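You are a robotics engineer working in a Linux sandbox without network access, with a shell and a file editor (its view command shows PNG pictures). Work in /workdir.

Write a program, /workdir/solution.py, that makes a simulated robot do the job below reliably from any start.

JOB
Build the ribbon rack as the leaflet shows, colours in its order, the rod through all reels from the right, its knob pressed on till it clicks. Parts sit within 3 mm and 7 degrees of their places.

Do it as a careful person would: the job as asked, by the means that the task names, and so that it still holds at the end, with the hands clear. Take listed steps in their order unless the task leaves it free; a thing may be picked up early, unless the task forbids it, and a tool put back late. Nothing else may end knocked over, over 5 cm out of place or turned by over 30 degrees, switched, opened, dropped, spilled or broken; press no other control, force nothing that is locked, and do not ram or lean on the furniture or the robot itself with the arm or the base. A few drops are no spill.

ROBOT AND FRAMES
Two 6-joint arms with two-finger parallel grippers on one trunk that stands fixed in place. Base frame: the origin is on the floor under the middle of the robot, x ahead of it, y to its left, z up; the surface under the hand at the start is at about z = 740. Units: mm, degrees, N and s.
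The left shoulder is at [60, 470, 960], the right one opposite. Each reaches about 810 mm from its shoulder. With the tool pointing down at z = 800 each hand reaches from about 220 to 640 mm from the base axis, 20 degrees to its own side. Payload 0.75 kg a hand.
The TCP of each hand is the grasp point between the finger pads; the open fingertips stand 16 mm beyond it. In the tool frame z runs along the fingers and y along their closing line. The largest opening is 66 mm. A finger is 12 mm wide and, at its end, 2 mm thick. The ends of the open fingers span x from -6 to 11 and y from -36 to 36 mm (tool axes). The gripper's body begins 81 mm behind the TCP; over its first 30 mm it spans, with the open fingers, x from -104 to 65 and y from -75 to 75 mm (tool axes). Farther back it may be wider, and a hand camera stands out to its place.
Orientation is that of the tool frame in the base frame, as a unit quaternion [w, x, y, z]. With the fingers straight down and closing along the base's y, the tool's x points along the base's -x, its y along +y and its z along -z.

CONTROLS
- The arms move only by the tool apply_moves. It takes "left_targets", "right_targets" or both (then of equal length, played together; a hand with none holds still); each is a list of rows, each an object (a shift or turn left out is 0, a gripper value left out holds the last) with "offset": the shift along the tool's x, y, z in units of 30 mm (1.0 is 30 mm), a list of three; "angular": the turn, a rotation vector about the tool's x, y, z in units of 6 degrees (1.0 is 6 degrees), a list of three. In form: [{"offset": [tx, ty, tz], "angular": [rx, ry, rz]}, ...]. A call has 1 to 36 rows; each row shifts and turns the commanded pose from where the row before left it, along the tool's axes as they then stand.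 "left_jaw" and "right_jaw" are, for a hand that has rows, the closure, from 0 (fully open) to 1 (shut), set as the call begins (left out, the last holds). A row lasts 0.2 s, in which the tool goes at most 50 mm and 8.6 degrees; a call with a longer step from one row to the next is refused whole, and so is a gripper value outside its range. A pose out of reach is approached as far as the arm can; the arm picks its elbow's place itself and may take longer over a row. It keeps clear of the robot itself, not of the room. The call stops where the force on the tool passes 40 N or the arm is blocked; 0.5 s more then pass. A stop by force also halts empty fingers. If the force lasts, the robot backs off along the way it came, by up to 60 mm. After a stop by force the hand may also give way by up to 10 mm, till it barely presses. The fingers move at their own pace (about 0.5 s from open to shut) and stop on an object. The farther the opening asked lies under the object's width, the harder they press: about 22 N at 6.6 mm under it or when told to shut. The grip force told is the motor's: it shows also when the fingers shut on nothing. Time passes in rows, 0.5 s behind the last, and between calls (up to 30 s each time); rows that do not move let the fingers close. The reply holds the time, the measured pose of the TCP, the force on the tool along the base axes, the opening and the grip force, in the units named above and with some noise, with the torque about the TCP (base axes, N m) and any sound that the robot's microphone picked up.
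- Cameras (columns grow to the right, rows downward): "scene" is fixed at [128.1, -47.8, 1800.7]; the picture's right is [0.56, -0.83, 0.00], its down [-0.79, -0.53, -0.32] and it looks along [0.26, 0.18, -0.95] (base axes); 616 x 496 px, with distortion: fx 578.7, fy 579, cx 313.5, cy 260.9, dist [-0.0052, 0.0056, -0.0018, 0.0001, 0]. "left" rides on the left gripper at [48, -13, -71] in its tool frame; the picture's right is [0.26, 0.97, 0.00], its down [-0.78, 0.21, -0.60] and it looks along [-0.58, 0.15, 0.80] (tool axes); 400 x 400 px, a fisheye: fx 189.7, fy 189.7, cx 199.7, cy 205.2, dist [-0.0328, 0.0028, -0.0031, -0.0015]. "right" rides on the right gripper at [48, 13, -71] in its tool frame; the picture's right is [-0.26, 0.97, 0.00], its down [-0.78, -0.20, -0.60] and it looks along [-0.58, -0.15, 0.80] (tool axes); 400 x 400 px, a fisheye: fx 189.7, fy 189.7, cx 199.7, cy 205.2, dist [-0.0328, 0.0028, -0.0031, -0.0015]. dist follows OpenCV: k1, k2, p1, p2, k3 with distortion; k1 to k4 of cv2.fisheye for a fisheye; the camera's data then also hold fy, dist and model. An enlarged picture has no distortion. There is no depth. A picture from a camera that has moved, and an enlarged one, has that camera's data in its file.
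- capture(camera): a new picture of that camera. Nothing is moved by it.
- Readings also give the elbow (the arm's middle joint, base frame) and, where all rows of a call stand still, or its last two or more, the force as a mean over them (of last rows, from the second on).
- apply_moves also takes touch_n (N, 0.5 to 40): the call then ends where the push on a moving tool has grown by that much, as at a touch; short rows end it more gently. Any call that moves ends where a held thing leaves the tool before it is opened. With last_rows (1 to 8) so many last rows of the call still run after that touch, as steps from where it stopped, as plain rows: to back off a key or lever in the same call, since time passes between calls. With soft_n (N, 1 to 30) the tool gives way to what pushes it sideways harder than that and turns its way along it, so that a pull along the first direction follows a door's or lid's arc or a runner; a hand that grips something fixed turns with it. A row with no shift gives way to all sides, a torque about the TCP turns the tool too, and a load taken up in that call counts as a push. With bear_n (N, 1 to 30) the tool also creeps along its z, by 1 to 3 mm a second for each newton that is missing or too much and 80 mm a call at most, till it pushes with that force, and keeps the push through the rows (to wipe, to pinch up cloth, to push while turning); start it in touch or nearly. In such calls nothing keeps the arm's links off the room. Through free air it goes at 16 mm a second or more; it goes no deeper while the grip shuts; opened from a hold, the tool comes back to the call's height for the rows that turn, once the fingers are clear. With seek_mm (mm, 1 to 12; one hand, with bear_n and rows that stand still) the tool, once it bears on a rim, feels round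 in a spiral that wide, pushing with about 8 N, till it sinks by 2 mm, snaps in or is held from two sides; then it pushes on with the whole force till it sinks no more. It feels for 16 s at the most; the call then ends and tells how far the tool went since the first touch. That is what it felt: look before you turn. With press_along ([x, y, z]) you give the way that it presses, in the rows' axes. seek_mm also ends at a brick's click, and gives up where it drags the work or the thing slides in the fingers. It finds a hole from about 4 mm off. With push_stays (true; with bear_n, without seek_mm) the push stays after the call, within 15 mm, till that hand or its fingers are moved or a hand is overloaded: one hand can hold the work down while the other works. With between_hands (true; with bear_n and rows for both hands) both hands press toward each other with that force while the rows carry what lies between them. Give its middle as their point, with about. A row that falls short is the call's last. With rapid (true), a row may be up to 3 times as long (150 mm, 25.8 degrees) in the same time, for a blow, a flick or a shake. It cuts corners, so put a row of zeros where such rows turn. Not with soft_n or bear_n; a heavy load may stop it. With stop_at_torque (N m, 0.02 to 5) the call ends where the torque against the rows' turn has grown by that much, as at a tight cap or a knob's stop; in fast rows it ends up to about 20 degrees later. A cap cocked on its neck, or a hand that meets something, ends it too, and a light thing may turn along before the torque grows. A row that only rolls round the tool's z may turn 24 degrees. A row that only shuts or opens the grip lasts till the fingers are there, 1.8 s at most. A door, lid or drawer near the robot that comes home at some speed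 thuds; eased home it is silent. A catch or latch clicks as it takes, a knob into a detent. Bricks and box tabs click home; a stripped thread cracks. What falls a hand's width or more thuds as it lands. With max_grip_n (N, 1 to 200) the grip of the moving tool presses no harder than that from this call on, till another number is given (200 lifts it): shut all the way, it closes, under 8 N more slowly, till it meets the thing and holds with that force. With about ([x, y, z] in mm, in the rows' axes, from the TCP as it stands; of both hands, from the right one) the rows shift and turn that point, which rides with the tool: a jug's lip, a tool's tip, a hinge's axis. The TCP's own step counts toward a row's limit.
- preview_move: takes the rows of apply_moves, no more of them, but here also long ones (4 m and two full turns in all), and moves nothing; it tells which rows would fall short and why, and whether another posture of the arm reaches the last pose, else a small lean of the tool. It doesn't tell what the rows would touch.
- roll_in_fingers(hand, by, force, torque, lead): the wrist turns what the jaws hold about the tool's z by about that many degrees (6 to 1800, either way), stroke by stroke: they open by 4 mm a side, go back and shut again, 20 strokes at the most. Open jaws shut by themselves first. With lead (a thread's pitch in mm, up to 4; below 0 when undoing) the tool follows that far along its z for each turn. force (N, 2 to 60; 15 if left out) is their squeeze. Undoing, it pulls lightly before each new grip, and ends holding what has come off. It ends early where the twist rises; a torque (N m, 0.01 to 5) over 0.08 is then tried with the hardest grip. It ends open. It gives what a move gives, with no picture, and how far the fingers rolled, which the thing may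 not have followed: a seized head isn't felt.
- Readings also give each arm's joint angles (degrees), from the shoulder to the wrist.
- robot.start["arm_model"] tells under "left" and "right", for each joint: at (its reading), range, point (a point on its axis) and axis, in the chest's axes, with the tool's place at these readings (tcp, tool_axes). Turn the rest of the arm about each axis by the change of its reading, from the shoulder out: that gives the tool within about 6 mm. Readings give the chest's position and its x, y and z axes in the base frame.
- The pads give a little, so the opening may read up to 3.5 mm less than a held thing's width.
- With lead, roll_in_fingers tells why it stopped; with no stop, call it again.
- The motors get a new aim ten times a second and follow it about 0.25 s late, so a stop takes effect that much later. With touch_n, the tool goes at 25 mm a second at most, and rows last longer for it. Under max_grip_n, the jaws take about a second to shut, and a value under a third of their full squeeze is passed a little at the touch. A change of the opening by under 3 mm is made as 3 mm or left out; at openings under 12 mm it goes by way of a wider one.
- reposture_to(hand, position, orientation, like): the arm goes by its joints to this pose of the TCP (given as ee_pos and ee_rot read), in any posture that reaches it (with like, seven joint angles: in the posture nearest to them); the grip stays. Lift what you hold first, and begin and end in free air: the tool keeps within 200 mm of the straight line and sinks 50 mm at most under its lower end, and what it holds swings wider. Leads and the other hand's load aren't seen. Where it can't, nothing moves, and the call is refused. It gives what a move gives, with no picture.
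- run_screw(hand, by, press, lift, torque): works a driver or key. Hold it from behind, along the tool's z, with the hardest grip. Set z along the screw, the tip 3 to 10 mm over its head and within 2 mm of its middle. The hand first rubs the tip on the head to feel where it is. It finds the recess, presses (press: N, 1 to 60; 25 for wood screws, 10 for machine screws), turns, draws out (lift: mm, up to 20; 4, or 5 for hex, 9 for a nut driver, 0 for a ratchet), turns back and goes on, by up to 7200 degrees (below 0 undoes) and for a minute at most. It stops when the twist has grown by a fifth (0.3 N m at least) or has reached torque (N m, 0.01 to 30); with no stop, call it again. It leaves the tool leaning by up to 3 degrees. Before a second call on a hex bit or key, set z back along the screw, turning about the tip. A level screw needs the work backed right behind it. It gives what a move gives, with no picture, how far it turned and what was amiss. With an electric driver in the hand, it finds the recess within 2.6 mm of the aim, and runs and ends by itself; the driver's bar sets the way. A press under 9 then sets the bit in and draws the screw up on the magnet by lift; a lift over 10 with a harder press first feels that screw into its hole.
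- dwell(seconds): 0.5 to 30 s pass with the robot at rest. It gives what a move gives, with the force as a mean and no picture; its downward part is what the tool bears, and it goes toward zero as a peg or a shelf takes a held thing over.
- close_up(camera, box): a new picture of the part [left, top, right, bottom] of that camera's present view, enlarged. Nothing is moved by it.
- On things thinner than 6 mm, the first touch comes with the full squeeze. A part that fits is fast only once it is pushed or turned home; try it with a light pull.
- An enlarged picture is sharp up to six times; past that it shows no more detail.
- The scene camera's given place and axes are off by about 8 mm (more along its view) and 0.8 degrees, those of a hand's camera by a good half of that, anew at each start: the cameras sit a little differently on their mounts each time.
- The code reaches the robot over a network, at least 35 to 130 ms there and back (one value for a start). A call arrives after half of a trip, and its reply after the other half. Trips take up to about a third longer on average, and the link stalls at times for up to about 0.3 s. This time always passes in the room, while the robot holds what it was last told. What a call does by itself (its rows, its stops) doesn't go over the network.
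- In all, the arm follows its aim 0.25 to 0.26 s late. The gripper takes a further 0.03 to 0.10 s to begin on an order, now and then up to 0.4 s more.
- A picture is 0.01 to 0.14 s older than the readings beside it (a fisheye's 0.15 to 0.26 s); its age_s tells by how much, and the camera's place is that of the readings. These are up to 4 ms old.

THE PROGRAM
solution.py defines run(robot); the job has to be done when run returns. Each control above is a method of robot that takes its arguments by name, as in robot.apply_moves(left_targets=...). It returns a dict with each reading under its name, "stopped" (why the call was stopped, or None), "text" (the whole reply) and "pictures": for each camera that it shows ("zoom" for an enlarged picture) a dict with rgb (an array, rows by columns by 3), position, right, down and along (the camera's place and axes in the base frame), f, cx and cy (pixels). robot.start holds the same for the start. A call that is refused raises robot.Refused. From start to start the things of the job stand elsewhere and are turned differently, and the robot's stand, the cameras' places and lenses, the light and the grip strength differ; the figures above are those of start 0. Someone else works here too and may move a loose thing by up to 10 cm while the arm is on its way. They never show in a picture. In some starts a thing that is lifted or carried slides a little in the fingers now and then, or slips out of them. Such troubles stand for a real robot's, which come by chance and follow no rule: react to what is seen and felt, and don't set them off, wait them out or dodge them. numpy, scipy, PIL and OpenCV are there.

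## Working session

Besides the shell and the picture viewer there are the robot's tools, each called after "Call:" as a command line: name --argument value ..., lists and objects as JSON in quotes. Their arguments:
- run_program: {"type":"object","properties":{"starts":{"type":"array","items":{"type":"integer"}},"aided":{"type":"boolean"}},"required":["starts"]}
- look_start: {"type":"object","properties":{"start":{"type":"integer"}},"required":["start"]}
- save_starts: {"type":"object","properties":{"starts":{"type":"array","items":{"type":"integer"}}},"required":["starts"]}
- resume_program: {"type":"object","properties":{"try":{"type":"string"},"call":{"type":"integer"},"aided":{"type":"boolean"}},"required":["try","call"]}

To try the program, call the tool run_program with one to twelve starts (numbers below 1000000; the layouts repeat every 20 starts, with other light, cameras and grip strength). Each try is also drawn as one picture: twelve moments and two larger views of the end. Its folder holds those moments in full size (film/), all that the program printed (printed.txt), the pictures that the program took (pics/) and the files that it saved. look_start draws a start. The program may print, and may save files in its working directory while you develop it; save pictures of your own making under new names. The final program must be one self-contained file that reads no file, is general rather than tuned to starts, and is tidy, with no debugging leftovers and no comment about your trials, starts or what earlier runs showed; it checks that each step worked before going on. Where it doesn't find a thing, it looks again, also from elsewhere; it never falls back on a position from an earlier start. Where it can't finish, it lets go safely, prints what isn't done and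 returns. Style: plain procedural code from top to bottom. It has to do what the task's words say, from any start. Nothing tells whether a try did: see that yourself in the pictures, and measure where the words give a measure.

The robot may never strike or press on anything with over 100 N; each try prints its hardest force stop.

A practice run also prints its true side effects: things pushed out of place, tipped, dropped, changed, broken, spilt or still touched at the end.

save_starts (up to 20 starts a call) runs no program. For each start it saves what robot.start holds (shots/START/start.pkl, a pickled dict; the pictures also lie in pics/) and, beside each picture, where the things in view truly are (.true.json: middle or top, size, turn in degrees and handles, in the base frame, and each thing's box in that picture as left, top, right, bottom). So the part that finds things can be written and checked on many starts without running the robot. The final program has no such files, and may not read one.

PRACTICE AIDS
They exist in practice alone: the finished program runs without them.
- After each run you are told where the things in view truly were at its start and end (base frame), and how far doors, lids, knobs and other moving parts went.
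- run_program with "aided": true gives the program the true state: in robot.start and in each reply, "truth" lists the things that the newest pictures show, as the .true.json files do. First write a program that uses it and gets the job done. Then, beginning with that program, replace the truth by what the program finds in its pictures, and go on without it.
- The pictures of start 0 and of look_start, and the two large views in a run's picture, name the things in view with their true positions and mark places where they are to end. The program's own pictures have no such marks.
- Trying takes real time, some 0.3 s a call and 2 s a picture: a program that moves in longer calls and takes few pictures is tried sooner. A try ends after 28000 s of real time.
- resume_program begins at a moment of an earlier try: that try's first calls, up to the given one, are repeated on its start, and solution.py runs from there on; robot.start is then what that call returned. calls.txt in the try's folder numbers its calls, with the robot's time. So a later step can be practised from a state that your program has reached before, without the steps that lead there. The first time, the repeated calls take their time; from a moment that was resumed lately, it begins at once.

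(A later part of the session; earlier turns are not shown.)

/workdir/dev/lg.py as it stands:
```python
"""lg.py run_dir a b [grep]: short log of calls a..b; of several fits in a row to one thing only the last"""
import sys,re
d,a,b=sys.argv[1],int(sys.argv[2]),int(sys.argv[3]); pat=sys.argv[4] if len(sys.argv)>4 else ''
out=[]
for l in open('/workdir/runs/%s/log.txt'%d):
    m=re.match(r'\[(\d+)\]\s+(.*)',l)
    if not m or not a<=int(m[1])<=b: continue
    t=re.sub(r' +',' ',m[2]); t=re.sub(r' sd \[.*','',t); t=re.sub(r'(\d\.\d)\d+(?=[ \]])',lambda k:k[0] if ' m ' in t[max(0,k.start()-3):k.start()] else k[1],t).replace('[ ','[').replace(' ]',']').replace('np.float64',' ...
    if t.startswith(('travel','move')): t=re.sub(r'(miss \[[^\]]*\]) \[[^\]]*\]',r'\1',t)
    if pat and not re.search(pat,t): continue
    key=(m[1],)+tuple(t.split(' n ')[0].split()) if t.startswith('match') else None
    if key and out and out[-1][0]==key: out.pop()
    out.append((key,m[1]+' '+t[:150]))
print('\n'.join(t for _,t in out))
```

```bash
cd /workdir/dev; cat src/move.py src/belief.py src/room.py
```

```text
# ---------------------------------------------------------------- moving
# The joints sag under their load and stick until the command leads them by their friction, so
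# each command carries that lead.

class Trouble(Exception):
    """A step did not go as planned."""


def lead_of(hand, q):
    """The lead (radians) that each joint needs against its load, and against its friction."""
    T, points, axes = chain(hand, q)
    weights = [(2, (points[1] + points[2]) / 2, 7.8), (4, (points[2] + points[3]) / 2, 7.8),
               (6, points[3] + 80 * T[:3, 2], 6.9)]
    load = sum(np.sum(np.cross(at - points, -EZ * newtons) * axes, axis=1) * (np.arange(6) < last)
               for last, at, newtons in weights) / 1000
    sag = -load * [0, 0.162, 0.14, 0.8, 0.45, 0]
    friction = np.array([0.06, 0.1, 0.1, 0.16, 0.16, 0.16]) + np.abs(load) * [0, 0.095, 0.11, 0, 0, 0]
    return np.radians(sag), np.radians(friction)


def reading_for(w, hand, T):
    """The joint readings at which the tool truly has the pose T."""
    return joints_for(hand, T @ inv(w["value"][hand]))[0] - w["value"][hand + " joints"]


def room_at(hand, T):
    """How many mm of reach are left at a tool pose; below 0 where it is out of reach."""
    q, left = joints_for(hand, T)
    inside = np.degrees(np.minimum(q - JOINT_RANGE[:, 0], JOINT_RANGE[:, 1] - q)) - [6, 3, 8, 8, 6, 12]
    return min(left - 3, 3 * inside[[0, 1, 3, 4, 5]].min(), 3 * (np.degrees(q[4]) - 15), 3 * (168 - np.degrees(q[2])))


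def rows_through(w, hand, aims):
    rows = []
    for T in aims:
        d = six(inv(w["aim"][hand]) @ T)
        n = int(max(np.linalg.norm(d[:3]) / 48, np.degrees(np.linalg.norm(d[3:])) / 8.3)) + 1
        start = w["aim"][hand]
        for k in range(1, n + 1):
            step = six(inv(w["aim"][hand]) @ start @ small(d * k / n))
            rows.append({"offset": (step[:3] / 30).tolist(), "angular": (np.degrees(step[3:]) / 6).tolist()})
            w["aim"][hand] = w["aim"][hand] @ small(step)
    return rows


def anchor(w, hand):
    """Commands the pose that the hand has, so that the commanded pose is known again."""
    q = w["joints"][hand] + lead_of(hand, w["joints"][hand])[0]
    T = chain(hand, q)[0]
    try:
        take_reply(w, w["robot"].reposture_to(hand=hand, position=T[:3, 3].tolist(), orientation=to_quat(T[:3, :3]),
                                              like=w["reply"][hand + "_joint angles"]))
    except w["robot"].Refused:
        T = w["read"][hand]
    w["aim"][hand] = T


def command(w, joints, **options):
    """Plays lists of commanded joint angles, one list for each hand that moves."""
    rows = {hand: rows_through(w, hand, [chain(hand, q)[0] for q in qs]) for hand, qs in joints.items()}
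    count = max(len(r) for r in rows.values())
    for first in range(0, count, 36):
        targets = {hand + "_targets": (r + [{"offset": [0, 0, 0]}] * count)[first:min(first + 36, count)]
                   for hand, r in rows.items()}
        take_reply(w, w["robot"].apply_moves(**targets, **options))
        why = w["reply"]["stopped"]
        if why:
            for hand in joints:
                anchor(w, hand)
            raise Trouble(why)


def commanded(w, hand):
    return joints_for(hand, w["aim"][hand])[0]


def led(w, hand, path):
    """Commands that take the joints along a path of readings."""
    last, result = w["joints"][hand], []
    sag, friction = lead_of(hand, last)
    strain = np.clip((commanded(w, hand) - last - sag) / friction, -1, 1)
    for q in path:
        sag, friction = lead_of(hand, q)
        strain = np.clip(strain + (q - last) / np.radians(0.06), -1, 1)
        result.append(q + sag + strain * friction)
        last = q
    return result


def glide(hand, start, goal, stride):
    """Tool poses from one to another. In a wide swing the wrist goes straight and its joints turn evenly."""
    qa, qb = joints_for(hand, start)[0], joints_for(hand, goal)[0]
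    twist = rotvec(start[:3, :3].T @ goal[:3, :3])
    swing = max(np.abs(qb - qa)[3:].max(), np.linalg.norm(twist))
    n = int(max(np.linalg.norm(goal[:3, 3] - start[:3, 3]) / stride, np.degrees(swing) / 7.5)) + 1
    poses = []
    for s in np.arange(1, n + 1) / n:
        T = pose(start[:3, 3] + s * (goal[:3, 3] - start[:3, 3]), start[:3, :3] @ rot(s * twist))
        if swing > 0.8:
            T[:3, :3] = chain(hand, qa + s * (qb - qa))[0][:3, :3]
            T[:2, 3] += HAND * (T[:2, 2] - start[:2, 2] - s * (goal[:2, 2] - start[:2, 2]))
        poses.append(T)
    return poses


def track(hand, start, goals, stride):
    """Tool poses, one a row, through the goals, with a pause at each."""
    poses = []
    for goal in goals:
        poses += glide(hand, poses[-1] if poses else start, goal, stride) + [goal]
    return poses


def jaw_option(hand, width):
    return {} if width is None else {hand + "_jaw": float(np.clip(1 - width / 66, 0, 1))}


def follow(w, hand, poses, width=None):
    if min(room_at(hand, T) for T in poses) < min(-4, room_at(hand, where(w, hand))):
        raise Trouble("a place is out of the %s hand's reach" % hand)
    command(w, {hand: led(w, hand, [reading_for(w, hand, T) for T in poses])}, **jaw_option(hand, width))


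def move(w, hand, goals, speed=60.0, width=None):
    follow(w, hand, track(hand, where(w, hand), goals, 0.2 * speed), width)


def set_jaw(w, hand, width):
    command(w, {hand: [commanded(w, hand)] * 4}, **jaw_option(hand, width))


def raised(T, mm):
    return shift(z=mm) @ T


def drawn_in(hand, T):
    """The pose, moved level towards the shoulder as far as its reach asks for."""
    inward = unit((SHOULDER[hand] - T[:3, 3] + HAND * T[:3, 2]) * [1, 1, 0])
    while -150 < joints_for(hand, T)[1] < 8:
        T = pose(2 * inward) @ T
    return T


def lifted(hand, T, mm):
    """The pose raised by so many mm, or by as many as the arm allows."""
    poses = (drawn_in(hand, raised(T, z)) for z in np.linspace(mm, 0, 12))
    return next((U for U in poses if room_at(hand, U) > 0), T)


def travel(w, hand, goal, width=None, margin=16.0):
    """Goes to a pose in free air, no higher than the things on the way ask for."""
    start, others = where(w, hand), in_the_way(w, hand)
    wide = max(opening(w, hand), width or 0)

    def free(T):
        bodies = load_of(w, hand, T, wide)
        return min(gap(bodies, others, margin), over_table(bodies))

    limits, best = (free(start) - 1.5, free(goal) - 1.5), (-np.inf, None)
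    for rise in (0, 12, 25, 40, 55, 70, 90, 115, 145):
        level = max(start[2, 3], goal[2, 3]) + rise
        vias = [lifted(hand, T, level - T[2, 3]) for T in (start, goal)]
        poses = track(hand, start, [T for T, end in zip(vias, (start, goal)) if T[2, 3] > end[2, 3] + 1] + [goal], 30)
        worst = min(room_at(hand, T) for T in poses) - min(0, room_at(hand, start))
        for a, b in zip([start] + poses, poses):
            for T in glide(hand, a, b, 10):
                need = min(limit + 0.5 * np.linalg.norm(T[:2, 3] - end[:2, 3]) for limit, end in zip(limits, (start, goal)))
                worst = min(worst, free(T) - min(need, margin - 1))
            if worst < best[0]:
                break
        if worst > best[0]:
            best = (worst, poses)
        if worst >= 0:
            break
    if best[0] < -8:
        raise Trouble("the %s hand has no free way" % hand)
    follow(w, hand, best[1], width)


def miss(w, hand, goal, point):
    """How far a point of the tool is from where it is at the goal (mm), and the turn left (radians)."""
    here = where(w, hand)
    return apply(goal, point) - apply(here, point), rotvec(goal[:3, :3] @ here[:3, :3].T)


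def settle(w, hand, goal, frame, limits, point=PINCH, degrees=1.2, tries=8):
    """Works a point of the tool to within limits (mm along a frame's axes) of its goal, in small steps
    of as few joints as will do. The wrist, which moves in jumps, is left alone while it can be."""
    scale = frame[:3, :3].T / np.array(limits, float)[:, None]
    for left in range(tries, -1, -1):
        off, twist = miss(w, hand, goal, point)
        turned = np.degrees(np.linalg.norm(twist)) > degrees
        if np.abs(scale @ off).max() < 1 and not turned:
            return True
        if not left:
            return False
        q = w["joints"][hand]
        T, points, axes = chain(hand, q)
        levers = np.cross(axes, apply(T, point) - points)
        step = np.zeros(6)
        if turned:
            step = reading_for(w, hand, goal) - q
            step[np.abs(step) < np.radians([0.04, 0.1, 0.1, 0.25, 0.25, 0.25])] = 0
        else:
            for group in ([0], [2], [0, 2], [1], [0, 1], [1, 2], [0, 1, 2]):
                A = scale @ levers[group].T
                amounts = np.linalg.solve(A.T @ A + 2e3 * np.eye(len(group)), A.T @ scale @ off)
                if np.abs(scale @ off - A @ amounts).max() < 0.7 or len(group) == 3:
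                    step[group] = amounts
                    break
        sag, friction = lead_of(hand, q)
        aim, way = commanded(w, hand), np.sign(step)
        strain = np.maximum(way * (aim - q - sag), 0.7 * friction)
        command(w, {hand: [np.where(way != 0, q + sag + way * strain + 0.75 * step, aim)] * 2})


# ---------------------------------------------------------------- what is known, and how well
# One Kalman filter holds the poses of the things, of the cameras on their mounts, and the errors of
# the joints' readings. Each entry has six numbers and hangs on a parent (None: the room).

def spread_of(mm, degrees):
    return np.diag(np.concatenate([np.ones(3) * mm, np.ones(3) * np.radians(degrees)]) ** 2)


def seen_from(T):
    """Turns six numbers of a small move in an outer frame into those in the frame T."""
    R, p = T[:3, :3], T[:3, 3]
    return np.block([[R.T, R.T @ np.cross(p, np.eye(3))], [np.zeros((3, 3)), R.T]])


def upright_spread(T, across, up, tip, spin, about=(0, 0, 0)):
    """Spread of a pose T, given across and along the room's vertical (mm and degrees)."""
    A = seen_from(pose(R=T[:3, :3]) @ pose(-np.asarray(about)))
    return A @ spread_of([across, across, up], [tip, tip, spin]) @ A.T


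def believe(w, name, value, spread, parent=None):
    if name not in w["rows"]:
        w["rows"][name] = np.arange(6) + len(w["cov"])
        w["cov"] = np.pad(w["cov"], (0, 6))
    rows = w["rows"][name]
    w["cov"][rows, :] = w["cov"][:, rows] = 0
    w["value"][name], w["parent"][name] = value, parent
    loosen(w, name, spread)


def loosen(w, name, spread):
    w["cov"][np.ix_(w["rows"][name], w["rows"][name])] += spread


def nudged(value, change):
    return value + change if value.ndim == 1 else value @ small(change)


def where(w, name):
    """The pose in the room of a thing, a camera or a hand's tool."""
    if name is None:
        return np.eye(4)
    if name in SIDE:
        return chain(name, w["joints"][name] + w["value"][name + " joints"])[0] @ w["value"][name]
    return where(w, w["parent"][name]) @ w["value"][name]


def between(w, a, b):
    return inv(where(w, a)) @ where(w, b)


def lineage(w, name):
    if name is None:
        return []
    return [name, name + " joints"] if name in SIDE else [name] + lineage(w, w["parent"][name])


def sensitivity(w, a, b):
    """How the pose of b, seen from a, changes with the filter's numbers."""
    back = between(w, b, a)
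    J = np.zeros((6, len(w["cov"])))
    for name in set(lineage(w, a)) ^ set(lineage(w, b)):
        value = w["value"][name]
        for row, step in zip(w["rows"][name], np.eye(6) * 1e-4):
            w["value"][name] = nudged(value, step)
            J[:, row] = six(back @ between(w, a, b)) / 1e-4
        w["value"][name] = value
    return J


def derive(w, name, J):
    """Makes an entry's error the combination J of the filter's errors."""
    rows = w["rows"][name]
    w["cov"][rows, :] = J @ w["cov"]
    w["cov"][:, rows] = w["cov"] @ J.T


def absorb(w, J, spread, fit):
    """Takes a fitted pose into the filter. Each pose's doubt keeps its place and axes as the pose changes."""
    gain = w["cov"] @ J.T @ np.linalg.inv(spread)
    change = gain @ fit["change"]
    w["cov"] -= gain @ (spread - np.linalg.inv(np.linalg.inv(spread) + fit["info"])) @ gain.T
    w["cov"] = (w["cov"] + w["cov"].T) / 2
    for name, rows in w["rows"].items():
        w["value"][name] = nudged(w["value"][name], change[rows])
        if w["value"][name].ndim == 2:
            derive(w, name, seen_from(small(change[rows])) @ np.eye(len(change))[rows])


def forget(w, name):
    """Leaves a thing, and all that stands on it, out of the known things."""
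    w["things"] = [other for other in w["things"] if name not in (other, w["parent"][other])]


def hang(w, name, parent, value, spread):
    believe(w, name, value, spread, parent)
    w["things"] = [other for other in w["things"] if other != name] + [name]


def leave_at(w, name, T, mm, degrees):
    """Notes that a hand has left a thing on the table at the pose T. It shares the hand's errors in the table's plane."""
    A = seen_from(pose(R=T[:3, :3]))
    derive(w, name, A @ np.diag([1, 1, 0, 0, 0, 1]) @ A.T @ sensitivity(w, None, name))
    w["value"][name], w["parent"][name] = T, None
    loosen(w, name, upright_spread(T, mm, 0.3, 0.1, degrees))


ARM_SLACK = spread_of(1.0, 0.3)
FIT_ERROR = spread_of(0.15, 0.1)


def take_reading(w, hand, T):
    """Notes a tool's pose as read. The arm's remaining error is forgotten as the arm moves on."""
    moved = six(inv(w["read"].get(hand, T)) @ T)
    w["read"][hand], w["joints"][hand] = T, joints_for(hand, T)[0]
    kept = np.exp(-np.linalg.norm(moved[:3]) / 200 - np.linalg.norm(moved[3:]) / 0.8)
    rows = w["rows"][hand]
    w["cov"][rows, :] *= kept
    w["cov"][:, rows] *= kept
    w["value"][hand] = small(kept * six(w["value"][hand]))
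    loosen(w, hand, (1 - kept ** 2) * ARM_SLACK)


def take_reply(w, reply):
    w["reply"] = reply
    w["clicked"] |= any(sound in reply["text"].partition("heard:")[2] for sound in ("snap", "click"))
    for hand in SIDE:
        take_reading(w, hand, pose(reply[hand + "_ee_pos"], from_quat(reply[hand + "_ee_rot"])))


def new_world(robot):
    start = robot.start
    w = {"robot": robot, "rows": {}, "value": {}, "parent": {}, "cov": np.zeros((0, 0)), "things": [],
         "read": {}, "joints": {}, "aim": {}, "mount": {}, "lens": start["pictures"], "calibrated": [], "colour": {},
         "lost": [], "clicked": False}
    believe(w, "scene camera", camera_pose(start["pictures"]["scene"]), spread_of([4, 4, 8], 0.5))
    for hand in SIDE:
        believe(w, hand, np.eye(4), ARM_SLACK)
        believe(w, hand + " joints", np.zeros(6), np.diag(np.radians([0.9, 0.9, 0.9, 3.5, 2.5, 5]) ** 2))
    take_reply(w, start)
    for hand in SIDE:
        w["mount"][hand] = inv(w["read"][hand]) @ camera_pose(start["pictures"][hand])
        believe(w, hand + " camera", w["mount"][hand], spread_of([3.5, 3.5, 5], 0.4), hand)
    return w


# ---------------------------------------------------------------- looking

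def opening(w, hand):
    return w["reply"][hand + "_grip_width"]


def corners_of(w, name):
    return apply(where(w, name), shape_of(name)["corners"])


def snap(w, camera, points, margin=0.06):
    """An enlarged picture that covers the points, as far as the camera sees them."""
    lens = w["lens"][camera]
    seen = apply(inv(where(w, camera + " camera")), points)
    slopes = np.clip(seen[:, :2] / np.maximum(seen[:, 2:], 10), -1.1, 1.1)
    height, width = lens["rgb"].shape[:2]
    half = (slopes.max(axis=0) - slopes.min(axis=0)) / 2 + margin
    half = max(half[0] / width, half[1] / height, 0.09 / lens["f"]) * np.array([width, height])
    middle = (slopes.max(axis=0) + slopes.min(axis=0)) / 2
    window = np.clip(middle + half * np.array([[-1, -1], [1, -1], [1, 1], [-1, 1]]), -1.15, 1.15)
    a, b, c, d = project(lens, np.column_stack([window, np.ones(4)]))
    left, top = np.clip([max(a[0], d[0]), max(a[1], b[1])], 0, [width - 30, height - 30])
    right, bottom = np.clip([min(b[0], c[0]), min(c[1], d[1])], [left + 24, top + 24], [width, height])
    reply = w["robot"].close_up(camera=camera, box=[int(left), int(top), int(right), int(bottom)])
    picture = reply["pictures"]["zoom"]
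    if camera in SIDE:
        w["mount"][camera] = w["mount"][camera] @ small(0.1 * six(inv(w["read"][camera] @ w["mount"][camera]) @ camera_pose(picture)))
        take_reading(w, camera, camera_pose(picture) @ inv(w["mount"][camera]))
    return prepare(picture)


def screens(w, camera, but):
    """All that may stand between a camera and a thing."""
    back = inv(where(w, camera + " camera"))
    found = [(shape_of(name), back @ where(w, name), 0.4) for name in w["things"] if name != but]
    return found + [(finger_shape(opening(w, hand)), back @ where(w, hand), 0.8) for hand in SIDE if hand != but]


def match(w, camera, view, name, shape=None, aside=np.inf):
    """Fits a thing, or a hand's fingers, to a picture just taken."""
    J = sensitivity(w, camera + " camera", name)
    spread = J @ w["cov"] @ J.T + FIT_ERROR
    shape = shape or (finger_shape(opening(w, name)) if name in SIDE else shape_of(name))
    fit = fit_shape(view, shape, between(w, camera + " camera", name), spread, screens(w, camera, name), aside)
    return fit and dict(fit, J=J, spread=spread)


def observe(w, camera, view, name, least=0.35, shape=None, aside=np.inf):
    """Updates the filter from what a picture just taken shows of a thing. Tells whether it was there."""
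    fit = match(w, camera, view, name, shape, aside)
    if fit is None or fit["match"] - 0.002 * fit["odd"] < least:
        return False
    absorb(w, fit["J"], fit["spread"], fit)
    return True


# ---------------------------------------------------------------- keeping clear of things

def hull_of(corners, step=3.5):
    """A convex body: its planes, points along its edges, and the middle and half size of its box."""
    hull = ConvexHull(corners)
    skin = [corners[hull.vertices]]
    for face, others in enumerate(hull.neighbors):
        for other in others:
            if other > face and hull.equations[face, :3] @ hull.equations[other, :3] < 0.9999:
                a, b = corners[np.intersect1d(hull.simplices[face], hull.simplices[other])]
                skin.append(np.linspace(a, b, int(np.linalg.norm(b - a) / step) + 2)[1:-1])
    centre = (corners.min(axis=0) + corners.max(axis=0)) / 2
    return {"planes": np.unique(hull.equations.round(5), axis=0), "skin": np.vstack(skin), "centre": centre,
            "half": corners.max(axis=0) - centre}


BODIES = {kind: hull_of(shape["corners"]) for kind, shape in SHAPES.items()}
BODIES["base"] = hull_of(box_corners((-100, 100), (-58, 58), (0, BASE_TOP)))
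FINGERS = [hull_of(corners) for corners in np.split(finger_shape(0)["corners"], 4)]
WRIST = [hull_of(box_corners(*sides)) for sides in (
    ((-28, 28), (-76, 76), (-108, -76)), ((28, 66), (-27, 27), (-92, -61)),
    ((-106, -28), (-25, 25), (-142, -81)), ((-38, 38), (-38, 38), (-225, -108)))]
SIGHT = hull_of(np.vstack([box_corners([48], (-13, 13), [-71]), box_corners((0, 100), (-30, 30), [60])]), 10)
ROBOT = [(hull_of(box_corners((0, 182), (-620, 620), (780, 836)), 10), np.eye(4))] + [
    (hull_of(np.vstack([ring(x, 0, 0, 85, 8) for x in (-20, 130)]), 10), shift(*at) @ turn(EY, 90)) for at in SHOULDER.values()]


def body_of(name):
    return BODIES[kind_of(name)]


def middle_of(w, name):
    return apply(where(w, name), body_of(name)["centre"])


def gripper(T, width):
    """The bodies of a gripper, each with its pose."""
    return [(b, T @ shift(y=np.sign(b["centre"][1]) * width / 2)) for b in FINGERS] + [(b, T) for b in WRIST]


def held(w, hand):
    return next((name for name in w["things"] if w["parent"][name] == hand), None)


def load_of(w, hand, T, width=None):
    """The bodies that move with a hand."""
    name = held(w, hand)
    bodies = gripper(T, opening(w, hand) if width is None else width)
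    return bodies + [(body_of(name), T @ w["value"][name])] if name else bodies


def standing(w, but=()):
    """The bodies of the robot's platform and of the things that no hand holds."""
    return ROBOT + [(body_of(name), where(w, name)) for name in w["things"] if name not in but and w["parent"][name] not in SIDE]


def other_hand(hand):
    return "right" if hand == "left" else "left"


def in_the_way(w, hand, but=()):
    other = other_hand(hand)
    return standing(w, but) + load_of(w, other, where(w, other))


def gap(movers, others, enough=30.0):
    """About the least distance between two sets of bodies; below 0 where they overlap."""
    if not others:
        return enough
    centres = np.array([apply(T, body["centre"]) for body, T in others])
    halves = np.array([np.abs(T[:3, :3]) @ body["half"] for body, T in others])
    for a, A in movers:
        apart = (np.abs(centres - apply(A, a["centre"])) - halves - np.abs(A[:3, :3]) @ a["half"]).max(axis=1)
        for k in np.flatnonzero(apart < enough):
            b, B = others[k]
            T = inv(B) @ A
            depths = apply(T, a["skin"]) @ b["planes"][:, :3].T + b["planes"][:, 3]
            if depths.min(axis=0).max() < enough:
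                back = apply(inv(T), b["skin"]) @ a["planes"][:, :3].T + a["planes"][:, 3]
                enough = min(enough, depths.max(axis=1).min(), back.max(axis=1).min())
    return enough


def over_table(movers):
    return min((body["skin"] @ T[2, :3]).min() + T[2, 3] for body, T in movers) - TABLE
```

```bash
cd /workdir/dev; python3 lg.py 028_start55 150 215 | cut -c1-220 | head -90; ls ../runs/028_start55 | grep -E "ov_01[6-9]|ov_020" | tr '\n' ' '
```

```text
150 match left base n 334 m 0.67 odd 0.4 chg [0.0 -0.1 0.3 -0.0 0.0 -0.0]
150 match left divider 2 n 140 m 0.64 odd 0.7 chg [0.1 0.0 -0.2 0.4 -0.1 0.1]
150 WORK divider 2 [-1.4 3.2 18.7 6.2 0.0 0.3]
153 settle left True 3 from [1.2 -0.3 -0.4] [-0.2 -0.0 -0.3] to [0.4 1.0 2.1] [-0.2 -0.0 -0.0]
154 move left at [459.5 17.4 820.2] miss [-0.4 0.9 -0.9] F [-2.7, 5.0, 0.1] w 2.8
155 match left base n 296 m 0.67 odd 0.1 chg [0.1 0.1 0.0 -0.0 0.0 -0.0]
155 match left divider 2 n 95 m 0.58 odd 1.2 chg [1.0 -1.3 0.0 -1.2 -0.7 -0.7]
155 WORK divider 2 [1.5 -0.8 -0.4 -0.9 -0.7 -0.7]
156 jaw left 20 19.7 0.1
157 move left at [457.1 -3.4 866.8] miss [0.3 0.5 -1.6] F [-3.5, 4.2, -0.2] w 19.7
158 match left base n 318 m 0.70 odd 0.7 chg [0.2 -0.0 0.1 -0.1 0.0 -0.0]
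158 match left divider 2 n 130 m 0.68 odd 0.9 chg [0.0 0.5 -0.2 0.1 -0.1 0.2]
158 SEAT divider 2 [0.0 0.5 -0.2 0.1 -0.1 0.1]
158 STEP setting in the divider 3
159 GRASP left divider 3 ease 23.0 z [0.3 0.0 -0.9] y [-0.1 0.9 0.]
160 travel left at [515.8 403.2 864.4] miss [0.1 -0.1 0.0] room 54 w 19.7 2.5s
161 match left stand n 250 m 0.65 odd 0.4 chg [-0.2 0.2 0.5 0.0 0.0 -0.0]
161 match left divider 3 n 134 m 0.70 odd 0.9 chg [0.0 0.2 -0.2 0. 0.0 0.0]
162 move left at [515.8 403.5 819.4] miss [0.3 -0.5 0.0] F [0.5, -0.2, 0.9] w 19.7
163 match left stand n 247 m 0.66 odd 0.8 chg [0.2 0.3 0.2 0.1 0.0 0.0]
163 match left divider 3 n 135 m 0.70 odd 2.1 chg [-0.1 0.4 -0.2 -0.0 0.1 -0.0]
163 settle left True 0 from [-0.4 -0.7 0.2] [0.1 -0.2 0.3] to [-0.4 -0.7 0.2] [0.1 -0.2 0.3]
164 jaw left 0 2.8 33.1
165 move left at [515.3 402.8 848.2] miss [0.5 0.4 0.7] F [0.0, -0.5, -2.0] w 2.8
165 INJECT divider 3 row 13 of 22
167 TEXT ['heard: thud']
169 PRINT Trouble while setting in the divider 3: injected drop
169 REGROUP
170 PRINT Trouble while setting in the divider 3: the divider 3 has slipped out of the fingers
170 REGROUP
172 FIND divider 3
173 travel left at [215.1 528.7 1059.4] miss [-0.0 1.2 0.6] room 76 w 65.9 3.8s
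174 match scene stand n 798 m 0.65 odd 6.0 chg [-0.3 0.0 0.1 0.0 -0. -0.]
174 match scene base n 551 m 0.54 odd 2.9 chg [-1.4 -0.6 0.0 0.0 0.0 -0.1]
174 match scene rest n 379 m 0.72 odd 3.7 chg [-0.2 0.2 -0.0 0.0 -0.0 -0.0]
174 likely 81 22472 [(0.17, [590.0, 145.0, 756.0], -85), (0.17, [585.0, 145.0, 748.0], 96), (0.17, [585.0, 145.0, 748.0], -85)] 10.1s
174 likely 1520 177 [(0.1, [485.0, 428.0, 766.0], -69), (0.1, [503.0, 429.0, 760.0], -54), (0.1, [489.0, 438.0, 774.0], -4)] 21.4s
174 likely 1520 177 [(0.1, [523.0, 337.0, 804.0], 22), (0.09, [484.0, 371.0, 782.0], 19), (0.09, [489.0, 371.0, 782.0], 19)] 12.1s
174 likely 1520 177 [(0.08, [523.0, 238.0, 767.0], 44), (0.08, [551.0, 230.0, 786.0], 31), (0.08, [515.0, 230.0, 764.0], 0)] 8.1s
175 match scene divider 3 n 179 m 0.34 odd 12.0 chg [-4.6 -5.3 -3. -0.3 -2.9 13.6]
176 match scene divider 3 n 123 m 0.55 odd 13.6 chg [-3.9 5.4 -7.6 14.4 19.3 -2.7]
177 match scene divider 3 n 122 m 0.59 odd 0.6 chg [0.2 -0.0 -0.0 -0.1 -0.1 -0.0]
178 travel left at [478.6 416.5 904.1] miss [0.2 -0.5 -0.4] room 89 w 65.9 3.9s
179 match left stand n 557 m 0.66 odd 0.6 chg [-0.8 -0.3 -0.1 0. 0.2 0.0]
179 match left divider 3 n 120 m 0.22 odd 2.4 chg [0.0 -0.2 -0.0 0.2 -0.0 0.0]
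180 travel left at [529.4 375.9 904.2] miss [-1.3 -1.1 -0.5] room 24 w 65.9 5.2s
181 match left stand n 322 m 0.72 odd 2.8 chg [-1.0 1.7 0.6 0.2 0.0 -0.0]
181 match left divider 3 n 108 m 0.48 odd 25.6 chg [-1.4 0.7 1.1 0.4 -0.0 0.3]
182 travel left at [480.3 374.7 903.8] miss [-1.2 0. -0.1] room 114 w 65.9 3.3s
183 match left stand n 327 m 0.69 odd 0.7 chg [-0.5 0.5 -0.5 0.0 0.2 0.0]
183 match left divider 3 n 108 m 0.34 odd 6.0 chg [0.1 -0.2 0.3 -0.3 0.4 -0.1]
184 travel left at [215.2 529.9 1059.6] miss [-0.1 0.0 0.3] room 76 w 65.9 3.9s
185 match scene divider 3 n 170 m 0.63 odd 6.1 chg [9.6 -24.8 0.9 13.3 8.6 -5.1]
186 match scene divider 3 n 212 m 0.57 odd 4.3 chg [0. -0.8 -1.7 -0.0 0.0 -0.0]
187 travel left at [420.6 91.8 1009.9] miss [-0.9 -0.9 0.3] room 88 w 65.9 4.8s
188 match left base n 378 m 0.66 odd 1.0 chg [-0.8 -1.0 0.0 -0.1 0.2 -0.0]
188 match left divider 3 n 156 m 0.08 odd 4.1 chg [-0.3 -0.0 -1.8 0.4 -0.1 0.0]
189 travel left at [465.2 115.2 1002.] miss [0.6 0.1 -2.0] room 26 w 65.9 3.5s
190 match left base n 474 m 0.74 odd 0.2 chg [-0.1 -0.6 -0.0 -0.1 0.0 -0.0]
190 match left divider 3 n 177 m 0.10 odd 6.8 chg [0.7 0.2 1.8 -0.2 0.2 0.0]
191 travel left at [215.7 529.4 1059.5] miss [-0.6 0.5 0.4] room 76 w 65.9 3.8s
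192 match scene divider 3 n 160 m 0.65 odd 3.0 chg [-1.7 3.1 -8.9 4.0 4.5 -0.1]
193 match scene divider 3 n 157 m 0.61 odd 0.9 chg [0.0 2.5 -2.2 1.4 0. 0.0]
194 travel right at [355.1 -248.6 868.5] miss [-0.2 -0.4 -1.1] room 122 w 65.9 4.0s
195 match right right n 108 m 0.84 odd 2.4 chg [-1.4 4.6 -1.6 -0.0 -0.1 -0.2]
196 match right rest n 288 m 0.66 odd 5.0 chg [-2.8 7.8 -2.3 0.4 1.1 7.5]
197 travel right at [299.1 -353.3 861.3] miss [0.2 -0.1 -0.8] room 60 w 65.9 3.8s
198 match right rest n 300 m 0.63 odd 3.8 chg [-1.3 -1.4 -2.9 -0.1 -0.1 0.1]
200 travel right at [283.7 -334.4 866.4] miss [-0.6 -0.3 0.9] room 50 w 65.9 7.9s
201 match right rest n 286 m 0.72 odd 4.1 chg [-1.0 -0.7 1.4 0.3 -0.2 -0.0]
204 travel right at [257.9 -302.2 869.1] miss [0.0 -2.8 -1.7] room 41 w 65.9 14.4s
205 match right rest n 288 m 0.68 odd 2.0 chg [-1.2 0.5 1.1 0.3 -0.2 -0.0]
206 travel right at [370.3 17.9 914.4] miss [-1.5 0.9 -1.3] room 28 w 65.9 5.3s
207 match right base n 317 m 0.65 odd 6.5 chg [3.5 4.3 0.3 0.4 -0.5 -0.4]
207 match right divider 3 n 99 m 0.05 odd 10.6 chg [-0.4 4.3 -6.3 1.4 -0.0 0.0]
208 travel right at [510. -98.6 911.7] miss [-0.5 -0.6 1.3] room 18 w 65.9 5.0s
209 match right base n 280 m 0.62 odd 7.6 chg [0.9 4.6 0.3 0.7 -0.0 -0.2]
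209 match right divider 3 n 48 m 0.16 odd 14.1 chg [0.5 -2.1 -8.9 -1.9 0.0 -0.1]
210 travel right at [216.3 -529.7 1061.1] miss [-1.1 -0.2 -1.1] room 76 w 65.9 5.2s
211 match scene divider 3 n 175 m 0.34 odd 14.0 chg [-3.0 -6.3 -3.7 -30.0 -0.4 0.4]
212 match scene divider 3 n 185 m 0.09 odd 1.9 chg [-4.7 17.3 8.9 6.9 -0.3 -0.5]
213 travel left at [389. 47.1 932.3] miss [0.3 -1.3 -0.0] room 59 w 65.9 6.0s
214 match left stand None
214 match left base n 572 m 0.64 odd 0.3 chg [-0.3 0.4 0.2 0.1 0.0 0.1]
214 match left rest n 43 m 0.59 odd 0.1 chg [-0.2 -0.2 -0.0 -0. 0. -0.0]
214 likely 81 22472 [(0.63, [210.0, -13.0, 770.0], 0), (0.62, [153.0, 102.0, 742.0], -3), (0.61, [210.0, -8.0, 770.0], 0)] 6.9s
214 likely 1520 96 [(0.6, [164.0, 97.0, 751.0], -69), (0.6, [159.0, 97.0, 751.0], -69), (0.59, [226.0, 103.0, 756.0], -69)] 15.2s
214 likely 1520 96 [(0.65, [210.0, -13.0, 770.0], 0), (0.64, [210.0, -8.0, 770.0], 0), (0.61, [215.0, -40.0, 740.0], 180)] 15.7s
214 likely 1520 96 [(0.44, [214.0, -100.0, 761.0], -138), (0.44, [214.0, -95.0, 761.0], -138), (0.42, [200.0, -129.0, 757.0], 38)] 14.0s
215 match left divider 3 n 192 m 0.39 odd 3.3 chg [2.4 0.3 -3.0 -0.0 -0.8 0.3]
ov_0161_l.jpg ov_0163_l.jpg ov_0174_s.jpg ov_0175_s.jpg ov_0176_s.jpg ov_0177_s.jpg ov_0179_l.jpg ov_0181_l.jpg ov_0183_l.jpg ov_0185_s.jpg ov_0186_s.jpg ov_0188_l.jpg ov_0190_l.jpg ov_0192_s.jpg ov_0193_s.jpg ov_0195_r.jpg ov_0196_r.jpg ov_0198_r.jpg ov_0201_r.jpg ov_0205_r.jpg ov_0207_r.jpg ov_0209_r.jpg 
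```

```bash
cd /workdir/dev; cat src/debug.py; cat src/site.py
```

```text
# ======== DEV ONLY
import pickle, time as _time
from PIL import Image as _Image
np.set_printoptions(precision=2,suppress=True,linewidth=200)
_LOG=open('log.txt','w'); _N=[0]; _CALLS=[]; _SHOT={}; _QUIET=[0]
def dbg(*a):
    print('[%d]'%_N[0],*a,file=_LOG,flush=True)
class _Wrap:
    def __init__(s,r): s._r=r; s.start=r.start; s.Refused=r.Refused
    def __getattr__(s,n):
        def f(**k):
            try: r=getattr(s._r,n)(**k)
            except s.Refused as e:
                dbg('REFUSED',n,e); _CALLS.append((n,k,str(e))); raise
            _N[0]+=1
            _CALLS.append((n,k,{a:({c:{x:y for x,y in p.items() if x!='rgb'} for c,p in b.items()} if a=='pictures' else b) for a,b in r.items()}))
            if r.get('stopped'): dbg('STOPPED',r['stopped'])
            extra=[] if 'truth' in r and not 'heard' in r['text'] else [l[:200] for l in r['text'].split('\n') if 'click' in l or not l.startswith(('time','left','right','chest','stopped')) and 'of its own' not in l and l!='taken']
            if extra: dbg('TEXT',extra)
            return r
        return f
def _draw(w,camera,view,name,fit,shape=None):
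    key=id(view)
    if key not in _SHOT:
        _SHOT.clear()
        _SHOT[key]=(view,'ov_%04d_%s.jpg'%(_N[0],camera[0]),cv2.resize(view['rgb'],None,fx=1.5,fy=1.5,interpolation=cv2.INTER_CUBIC),[])
    _,fn,im,names=_SHOT[key]
    shape=shape or (finger_shape(opening(w,name)) if name in SIDE else shape_of(name))
    col=[(0,255,0),(0,255,255),(255,255,0),(255,0,255)][len(names)%4]; names.append(name)
    pts=visible_edges(view,shape,fit['pose'],screens(w,camera,name))[0]
    for u in project(view,apply(fit['pose'],pts)) if len(pts) else []:
        cv2.circle(im,(int(((u[0]+.5)*1.5-.5)*16),int(((u[1]+.5)*1.5-.5)*16)),11,col,-1,cv2.LINE_AA,4)
    cv2.putText(im,'%d %s %.2f'%(_N[0],name,fit['match']),(4,14*len(names)),0,.45,col,1,cv2.LINE_AA)
    _Image.fromarray(im).save(fn,quality=88)
_match=match
def match(w,camera,view,name,*a,**k):
    t=_time.time()
    fit=_match(w,camera,view,name,*a,**k)
    if fit is None: dbg('  match',camera,name,None)
    else:
        dbg('  match',camera,name,'n',fit['count'],'m %.2f odd %.1f'%(fit['match'],fit['odd']),'chg',fit['change']*[1,1,1,57.3,57.3,57.3],'sd',np.sqrt(np.diag(np.linalg.inv(np.linalg.inv(fit['spread'])+fit['info'])))*[1,1,1,57.3,57.3,57.3],'%.1fs'%(_time.time()-t))
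        if not _QUIET[0]:
            _draw(w,camera,view,name,fit,*a[:1])
    return fit
_best_pose=best_pose; _observe=observe
def best_pose(*a,**k):
    _QUIET[0]=1
    try: return _best_pose(*a,**k)
    finally: _QUIET[0]=0
def observe(*a,**k):
    _QUIET[0]=0
    return _observe(*a,**k)
_likely=likely_poses
def likely_poses(*a):
    t=_time.time(); r=_likely(*a); dbg('  likely',len(a[4]),len(a[5]),[(round(float(s),2),T[:3,3].round().tolist(),round(yaw_of(T))) for s,T in sorted(r,key=lambda o:-o[0])[:3]],'%.1fs'%(_time.time()-t)); return r
_find=find
def find(w,name,*a,**k):
    dbg('FIND',name); r=_find(w,name,*a,**k); T=where(w,name); dbg('FOUND',name,T[:3,3].round(1),'yaw %.1f'%yaw_of(T),'up',T[2,:3]); return r
_settle=settle
def settle(w,hand,goal,frame,limits,point=PINCH,*a,**k):
    n=_N[0]; o0=miss(w,hand,goal,point); R=frame[:3,:3].T
    ok=_settle(w,hand,goal,frame,limits,point,*a,**k); o=miss(w,hand,goal,point)
    dbg('  settle',hand,ok,_N[0]-n,'from',R@o0[0],R@np.degrees(o0[1]),'to',R@o[0],R@np.degrees(o[1]))
    return ok
_travel=travel
def travel(w,hand,goal,*a,**k):
    t=_time.time(); _travel(w,hand,goal,*a,**k); o=miss(w,hand,goal,PINCH)
    dbg('  travel',hand,'at',where(w,hand)[:3,3].round(1),'miss',o[0],np.degrees(o[1]),'room %.0f'%room_at(hand,goal),'w',opening(w,hand),'%.1fs'%(_time.time()-t))
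_set_jaw=set_jaw
def set_jaw(w,hand,width):
    _set_jaw(w,hand,width); dbg('  jaw',hand,width,opening(w,hand),w['reply'][hand+'_grip_force'])
_DEG=np.array([1,1,1,57.3,57.3,57.3])
_see_work=see_work
def see_work(w,hand,*a,**k):
    _see_work(w,hand,*a,**k); n=held(w,hand); dbg('  WORK',n,six(inv(SEAT[n])@between(w,'base',n))*_DEG)
_check_seat=check_seat
def check_seat(w,hand,name,*a,**k):
    r=_check_seat(w,hand,name,*a,**k); dbg('  SEAT',name,six(r)*_DEG); return r
_move=move
def move(w,hand,goals,*a,**k):
    _move(w,hand,goals,*a,**k); o=miss(w,hand,goals[-1],PINCH)
    dbg('  move',hand,'at',where(w,hand)[:3,3].round(1),'miss',o[0],np.degrees(o[1]),'F',w['reply'][hand+'_force'],'w',opening(w,hand))
_squeeze=squeeze
def squeeze(w,pushes,bias):
    r=_squeeze(w,pushes,bias); dbg('  press %.0f'%np.linalg.norm(pushes['left'][1]),r,'knob',(between(w,'base','knob')-SEAT['knob'])[:3,3],'rod',(between(w,'base','rod')-SEAT['rod'])[:3,3],w['reply']['left_mean force'],w['reply']['right_mean force']); return r
_centre_rod=centre_rod
def centre_rod(w):
    _centre_rod(w); dbg('  CENTRED',{n:round(float((between(w,'base',n)-SEAT[n])[0,3]),1) for n in list(SEAT)[:13]})
def save_world(w):
    pickle.dump({k:v for k,v in w.items() if k not in ('robot','reply')},open('w_%d.pkl'%_N[0],'wb'))
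def load_world(robot):
    """resume: /workdir/dev/resume.txt lists run folders; the one whose saved time fits is taken"""
    import glob
    best=None
    for line in open('/workdir/dev/resume.txt').read().split('\n'):
        if line.strip():
            run,n=line.split(); w=pickle.load(open('/workdir/runs/%s/w_%s.pkl'%(run,n),'rb'))
            d=sum(np.linalg.norm(w['read'][h][:3,3]-robot.start[h+'_ee_pos']) for h in SIDE)
            if best is None or d<best[0]: best=(d,w,int(n),run)
    d,w,n,run=best; _N[0]=n; w['robot']=robot; take_reply(w,robot.start); dbg('RESUMED',run,n,d)
    return w
_print=print
def print(*a,**k):
    if 'file' in k: return _print(*a,**k)
    dbg('PRINT',*a); _print('[%d]'%_N[0],*[str(x)[:130] for x in a])
def _stepwrap(d,f):
    def g(w,*a):
        dbg('STEP',d); w['todo']=d; save_world(w); return f(w,*a)
    return g
STEPS[:]=[(d,_stepwrap(d,globals()[f.__name__]),*a) for d,f,*a in STEPS]
_regroup=regroup
def regroup(w):
    dbg('REGROUP'); save_world(w); _regroup(w)
_easiest=easiest
def easiest(hand,name,T,grip,others):
    return _easiest(hand,name,T,grip,others)
_grasp=grasp
def grasp(w,hand,name,grip,limits=(1.5,1.2,1.5),twin=np.eye(4)):
    T=where(w,name)@twin@grip
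    dbg('GRASP',hand,name,'ease %.1f'%ease(hand,T,span(name,grip)[1],standing(w,(name,))),'z',T[:3,2],'y',T[:3,1]); _grasp(w,hand,name,grip,limits,twin)
_plan_shift=plan_shift
def plan_shift(w,name,*a):
    t=_time.time(); r=_plan_shift(w,name,*a)
    if r is None: dbg('SHIFT none','%.1fs'%(_time.time()-t)); return r
    dbg('SHIFT',name,r[0],'to',r[3][:3,3],'up',r[3][2,:3],'tool z',(r[3]@r[1])[:3,2],'%.1fs'%(_time.time()-t)); return r
_plan_drag=plan_drag
def plan_drag(w,name,*a):
    t=_time.time(); r=_plan_drag(w,name,*a); dbg('DRAG',name,r[0],r[1][:3,3],'tool z',r[1][:3,2],'way',r[2],'%.1fs'%(_time.time()-t)); return r
_choose_site=choose_site
def choose_site(w):
    r=_choose_site(w); T=where(w,'base'); dbg('SITE',(r[:2,3],yaw_of(r)),'now',T[:2,3],yaw_of(T)); return r
import os as _os, json as _json
_CFG=_json.load(open('/workdir/dev/inject.json')) if _os.path.exists('/workdir/dev/inject.json') else {}
_RNG=[None]; _DROPS={}; _INTRAVEL=[0]; _ROBOT=[None]
_travel2=travel
def travel(w,hand,goal,*a,**k):
    _INTRAVEL[0]=1
    try: return _travel2(w,hand,goal,*a,**k)
    finally: _INTRAVEL[0]=0
_follow=follow
def follow(w,hand,poses,width=None):
    n=held(w,hand)
    if _INTRAVEL[0] and n in SEAT and _DROPS.get(n,0)<_CFG.get('most',1) and _RNG[0].random()<_CFG.get(kind_of(n),0):
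        _DROPS[n]=_DROPS.get(n,0)+1; k=int(_RNG[0].integers(1,min(len(poses),_CFG.get('rows',14))+1))
        dbg('INJECT',n,'row',k,'of',len(poses)); _print('[%d] INJECT'%_N[0],n)
        _follow(w,hand,poses[:k]); _follow(w,hand,poses[k-1:k+2],min(66,opening(w,hand)+20)); _set_jaw(w,hand,0); anchor(w,hand)
        raise Trouble('injected drop')
    return _follow(w,hand,poses,width)
def _truth(kind=None):
    r=_ROBOT[0]
    return r.capture(camera='scene').get('truth') if 'truth' in r.start else None
_NAMES={'end':'rack end','divider':'rack divider','rod':'reel rod','knob':'rod knob','bar':'guide bar','base':'ribbon rack base'}
def _true_of(w,name,tr):
    key=_NAMES.get(kind_of(name)) or (RIBBONS[int(name[-1])]+' satin reel' if name in REELS else name)
    c=middle_of(w,name); ts=sorted((t for t in tr if key in t['name']),key=lambda t:np.linalg.norm(t['centre']-c))
    return (np.round(c-ts[0]['centre'],1),ts[0]['centre'],ts[0]['yaw'],ts[0]['tilt']) if ts else None
_find2=find
def find(w,name):
    again=name in w['value'] and name in SEAT
    try: return _find2(w,name)
    finally:
        if again and 'truth' in _ROBOT[0].start: dbg('  TRUE',name,_true_of(w,name,_ROBOT[0]._r_capture()))
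def _judge(tr):
    b=[t for t in tr if t['name']=='ribbon rack base'][0]; B=inv(shift(*b['centre'][:2],TABLE)@turn(EZ,b['yaw']))
    P={n:[apply(B,t['centre']) for t in tr if k in t['name']] for n in SEAT for k in [_NAMES.get(kind_of(n)) or RIBBONS[int(n[-1])]+' satin']}
    out={}
    for n in SEAT:
        goal=apply(SEAT[n],body_of(n)['centre']); out[n]=min((p-goal for p in P[n]),key=np.linalg.norm,default=np.full(3,99.))
    worst=max(out,key=lambda n:np.linalg.norm(out[n]))
    dbg('JUDGE',{n:v.round(1).tolist() for n,v in out.items()})
    _print('worst',worst,out[worst].round(1),'x:',' '.join('%.1f'%out[n][0] for n in SEAT))
_run=run
def run(robot):
    r=_Wrap(robot); _ROBOT[0]=r; r._r_capture=lambda: r.capture(camera='scene')['truth']
    dbg('CWD',_os.getcwd(),robot.start['left_ee_pos'])
    def _same(k):
        ts=_json.load(open('/workdir/shots/%d/pics/000_scene.true.json'%k))['things']
        return sum(t['name']==u['name'] and np.linalg.norm(np.subtract(t['centre'],u['centre']))<2 for t in ts for u in robot.start['truth'])>2
    if 'truth' not in robot.start or (_CFG.get('only') and not any(_same(k) for k in _CFG['only'])): _CFG.clear()
    _RNG[0]=np.random.default_rng([int(abs(x)*10) for x in robot.start['left_ee_pos']]+[int(robot.start['pictures']['scene']['rgb'].sum()),_CFG.get('seed',0)])
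    try:
        _run(r)
        if 'truth' in robot.start: _judge(r._r_capture())
    except Exception:
        import traceback; dbg(traceback.format_exc()); _print('CRASH',traceback.format_exc()[-300:])
    finally:
        import resource; u=resource.getrusage(resource.RUSAGE_SELF)
        dbg('END'); _print('calls',_N[0],'cpu %.0f rss %.0f'%(u.ru_utime+u.ru_stime,u.ru_maxrss/1024)); pickle.dump(dict(start=robot.start,calls=_CALLS),open('calls.pkl','wb'))


# ---------------------------------------------------------------- a place to build in

# The poses that a hand has to reach over the rack, each with others that would do instead.
RACK_WORK = [("left", [grip_at((x, 0, z), 90, tilt) for tilt in (33, 50)]) for x in END_X for z in (72, 120)]
RACK_WORK += [("left", [shift(x, ROD_Y, 122) @ turn(EX, roll) @ grip_at((0, 0, 0), 0, tilt) for roll in (15, 30)])
              for x, tilt in ((62, 15), (0, 10), (-62, 0))]
RACK_WORK += [("right", [shift(x, ROD_Y, 65) @ turn(EX, roll) @ grip_at((0, 0, 0), 180, 25) for roll in (0, -20)]) for x in (95, 300)]
RACK_WORK += [("left", [grip_at((-110, ROD_Y, 80), 180, -50)]), ("right", [grip_at((0, NOTCH_Y, 120), 180, 20)])]


def leeway(hand, T):
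    """How many mm a hand has to spare at a pose: in its reach, and before it or its sight meets the robot itself."""
    room = room_at(hand, T)
    return room if room < 0 else min(room, 3 * gap(gripper(T, 42), ROBOT, 20) - 30, 15 + gap([(SIGHT, T)], ROBOT, 15))


def flat_pose(x, y, yaw):
    return shift(x, y, TABLE) @ turn(EZ, yaw)


def choose_site(w):
    """A pose for the base where both hands can work on it, clear of the small parts if that can be had."""
    now = where(w, "base")
    grid = np.array([(now[0, 3], now[1, 3], yaw_of(now))] + [
        (x, y, yaw) for x in range(270, 500, 10) for y in range(-140, 150, 10) for yaw in range(-135, -65, 5)])
    c, s = np.cos(np.radians(grid[:, 2:])), np.sin(np.radians(grid[:, 2:]))

    def placed(points):
        points = np.asarray(points, float)
        return np.stack([grid[:, :1] + c * points[:, 0] - s * points[:, 1],
                         grid[:, 1:2] + s * points[:, 0] + c * points[:, 1], TABLE + points[:, 2] + 0 * c], axis=2)

    def distance(name, xs, ys):
        points = apply(where(w, name), body_of(name)["skin"][::3])
        dx, dy = points[:, 0] - grid[:, :1], points[:, 1] - grid[:, 1:2]
        x, y = c * dx + s * dy, c * dy - s * dx
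        return np.maximum(np.maximum(xs[0] - x, x - xs[1]), np.maximum(ys[0] - y, y - ys[1])).min(axis=1)

    def least(rooms):
        return np.min([np.max([np.minimum(room, most) for room, most in zip(ways, (28, 9))], axis=0) for ways in rooms], axis=0)

    room = least([ARM_REACH - np.linalg.norm(placed([apply(T, -HAND * EZ) for T in poses]) - SHOULDER[hand], axis=2).T
                  for hand, poses in RACK_WORK])
    free = np.min([distance(name, (-100, 100), (-58, 58)) for name in ("stand", "cradle", "rest", "rod", "leaflet")], axis=0)
    loose = {name: distance(name, (-100, 100), (-58, 58)) < 20 for name in ("knob", "bar")}
    inside = map_at(w["table"], placed(level_frame((-100, 100), (-58, 58), 0))).min(axis=1)
    lever = np.abs((grid[:, :2] - SHOULDER["left"][:2]) * np.hstack([s, -c])).sum(axis=1)
    score = 0.5 * np.minimum(free, 30) - 4 * np.maximum(15 - free, 0) - 20 * np.maximum(10 - free, 0) - 10 * loose["knob"] - 14 * loose["bar"]
    score -= 30 * (inside == 0) + 0.15 * np.maximum(lever - 480, 0) + 0.01 * np.linalg.norm(grid[:, :2] - now[:2, 3], axis=1)
    score[0] += 10 + 10 * loose["knob"][0] + 14 * loose["bar"][0]
    worth, best = lambda room: room - 3 * np.maximum(9 - room, 0), (-np.inf, 0)
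    for k in np.argsort(-score - worth(room)):
        if score[k] + worth(room[k]) < best[0]:
            break
        left = least([[leeway(hand, flat_pose(*grid[k]) @ T) for T in poses] for hand, poses in RACK_WORK])
        best = max(best, (score[k] + worth(left), k))
    return flat_pose(*grid[best[1]])


def remaining(T, site):
    return np.linalg.norm(T[:2, 3] - site[:2, 3]) + abs(wrap(yaw_of(T) - yaw_of(site)))


def base_way(w, hand, grip, site, others):
    """The poses through which a grip slides the base as near to its site as it can."""
    now = where(w, "base")
    start, end = np.array([*now[:2, 3], yaw_of(now)]), np.array([*site[:2, 3], yaw_of(site)])
    end[2] = start[2] + wrap(end[2] - start[2])
    spins = (0, -360 * np.sign(end[2] - start[2])) if abs(end[2] - start[2]) > 120 else (0,)
    asides = sorted(((dx, dy) for dx in (0, -30, 30, -60, 60) for dy in (0, -35, 35, -70, -105)), key=np.linalg.norm)
    ways = [[end]] + [[(*end[:2] + aside, start[2]), (*end[:2] + aside, end[2] + spin), end + (0, 0, spin)]
                      for aside in asides for spin in spins]
    near, best = min(gap([(BODIES["base"], T)], others, 13) - 1 for T in (now, site)), [now]
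    for way in ways:
        stops, poses = np.array([start] + way), []
        for a, b in zip(stops, stops[1:]):
            n = int(max(np.linalg.norm(b[:2] - a[:2]) / 10, abs(b[2] - a[2]) / 5)) + 1
            poses += [flat_pose(*(a + (b - a) * k / n)) for k in range(1, n + 1)]
        for k, T in enumerate(poses):
            if room_at(hand, T @ grip) < 4 or gap([(BODIES["base"], T)] + gripper(T @ grip, 42), others, 13) < near:
                break
            if remaining(T, site) < remaining(best[-1], site):
                best = poses[:k + 1]
        if remaining(best[-1], site) < 1:
            break
    return best


def plan_base_move(w, site, but=()):
    """How far from the site the base is left, the hand, its grip across a pair of ribs, and the way."""
    now, others, plans = where(w, "base"), standing(w, ("base",) + but), []
    for x in (0, 31, -31, 62, -62):
        for tilt in (10, 20, 0, -10, 30, -20, 38, -30):
            for hand in SIDE:
                for yaw in (0, 180):
                    height = BASE_TOP + 5.2 * abs(np.sin(np.radians(tilt)))
                    grip = shift(x, ROD_Y, height) @ tool_turn(yaw, tilt) @ shift(-PINCH[0], 0, -16)
                    if min(room_at(hand, raised(now @ grip, z)) for z in (0, 45)) > 8 and gap(gripper(now @ grip, 58), others) > 10:
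                        poses = base_way(w, hand, grip, site, others)
                        plans.append((remaining(poses[-1], site), hand, grip, poses))
                        if plans[-1][0] < 1:
                            return plans[-1]
        if len(plans) > 5:
            break
    return min(plans, key=lambda plan: plan[0], default=(np.inf, None, None, None))


def slide_base(w, hand, grip, poses):
    """The base is too heavy to be carried far out, so the hand only takes some of its weight."""
    grasp(w, hand, "base", raised(grip, -0.5), (3, 2, 1))
    grip = inv(w["value"]["base"])
    follow(w, hand, [raised(T, 8) @ grip for T in [where(w, "base")] + poses + poses[-1:]])
    check_grip(w, hand)
    move(w, hand, [poses[-1] @ grip], 30)
    release(w, hand, flat_pose(*where(w, "base")[:2, 3], yaw_of(where(w, "base"))))
    move(w, hand, [lifted(hand, where(w, hand), 70)], 100, 66)
    expect(w, hand, corners_of(w, "base"), ["base"], 0.12)


def lay_base(w):
    """Brings the base to where both hands reach it, with its front towards the robot."""
    for _ in range(10):
        site = choose_site(w)
        far = remaining(where(w, "base"), site)
        if far < 9:
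            return
        left, hand, grip, poses = plan_base_move(w, site)
        if left > max(far / 3, 10):
            left, hand, grip, poses = plan_base_move(w, site, ("knob", "bar"))
        if left > far - 5:
            print("No hand can bring the base to a better place.")
            return
        swept = [(BODIES["base"], T) for T in poses[::3] + [poses[-1], site]]
        in_way = [name for name in SEAT if w["parent"][name] in SIDE]
        in_way += [name for name in ("knob", "bar") if gap([(body_of(name), where(w, name))], swept) < 10]
        if in_way:
            shift_part(w, in_way[0], swept)
        elif ready(w, hand):
            slide_base(w, hand, grip, poses)
    raise Trouble("the base did not get to its place")
```

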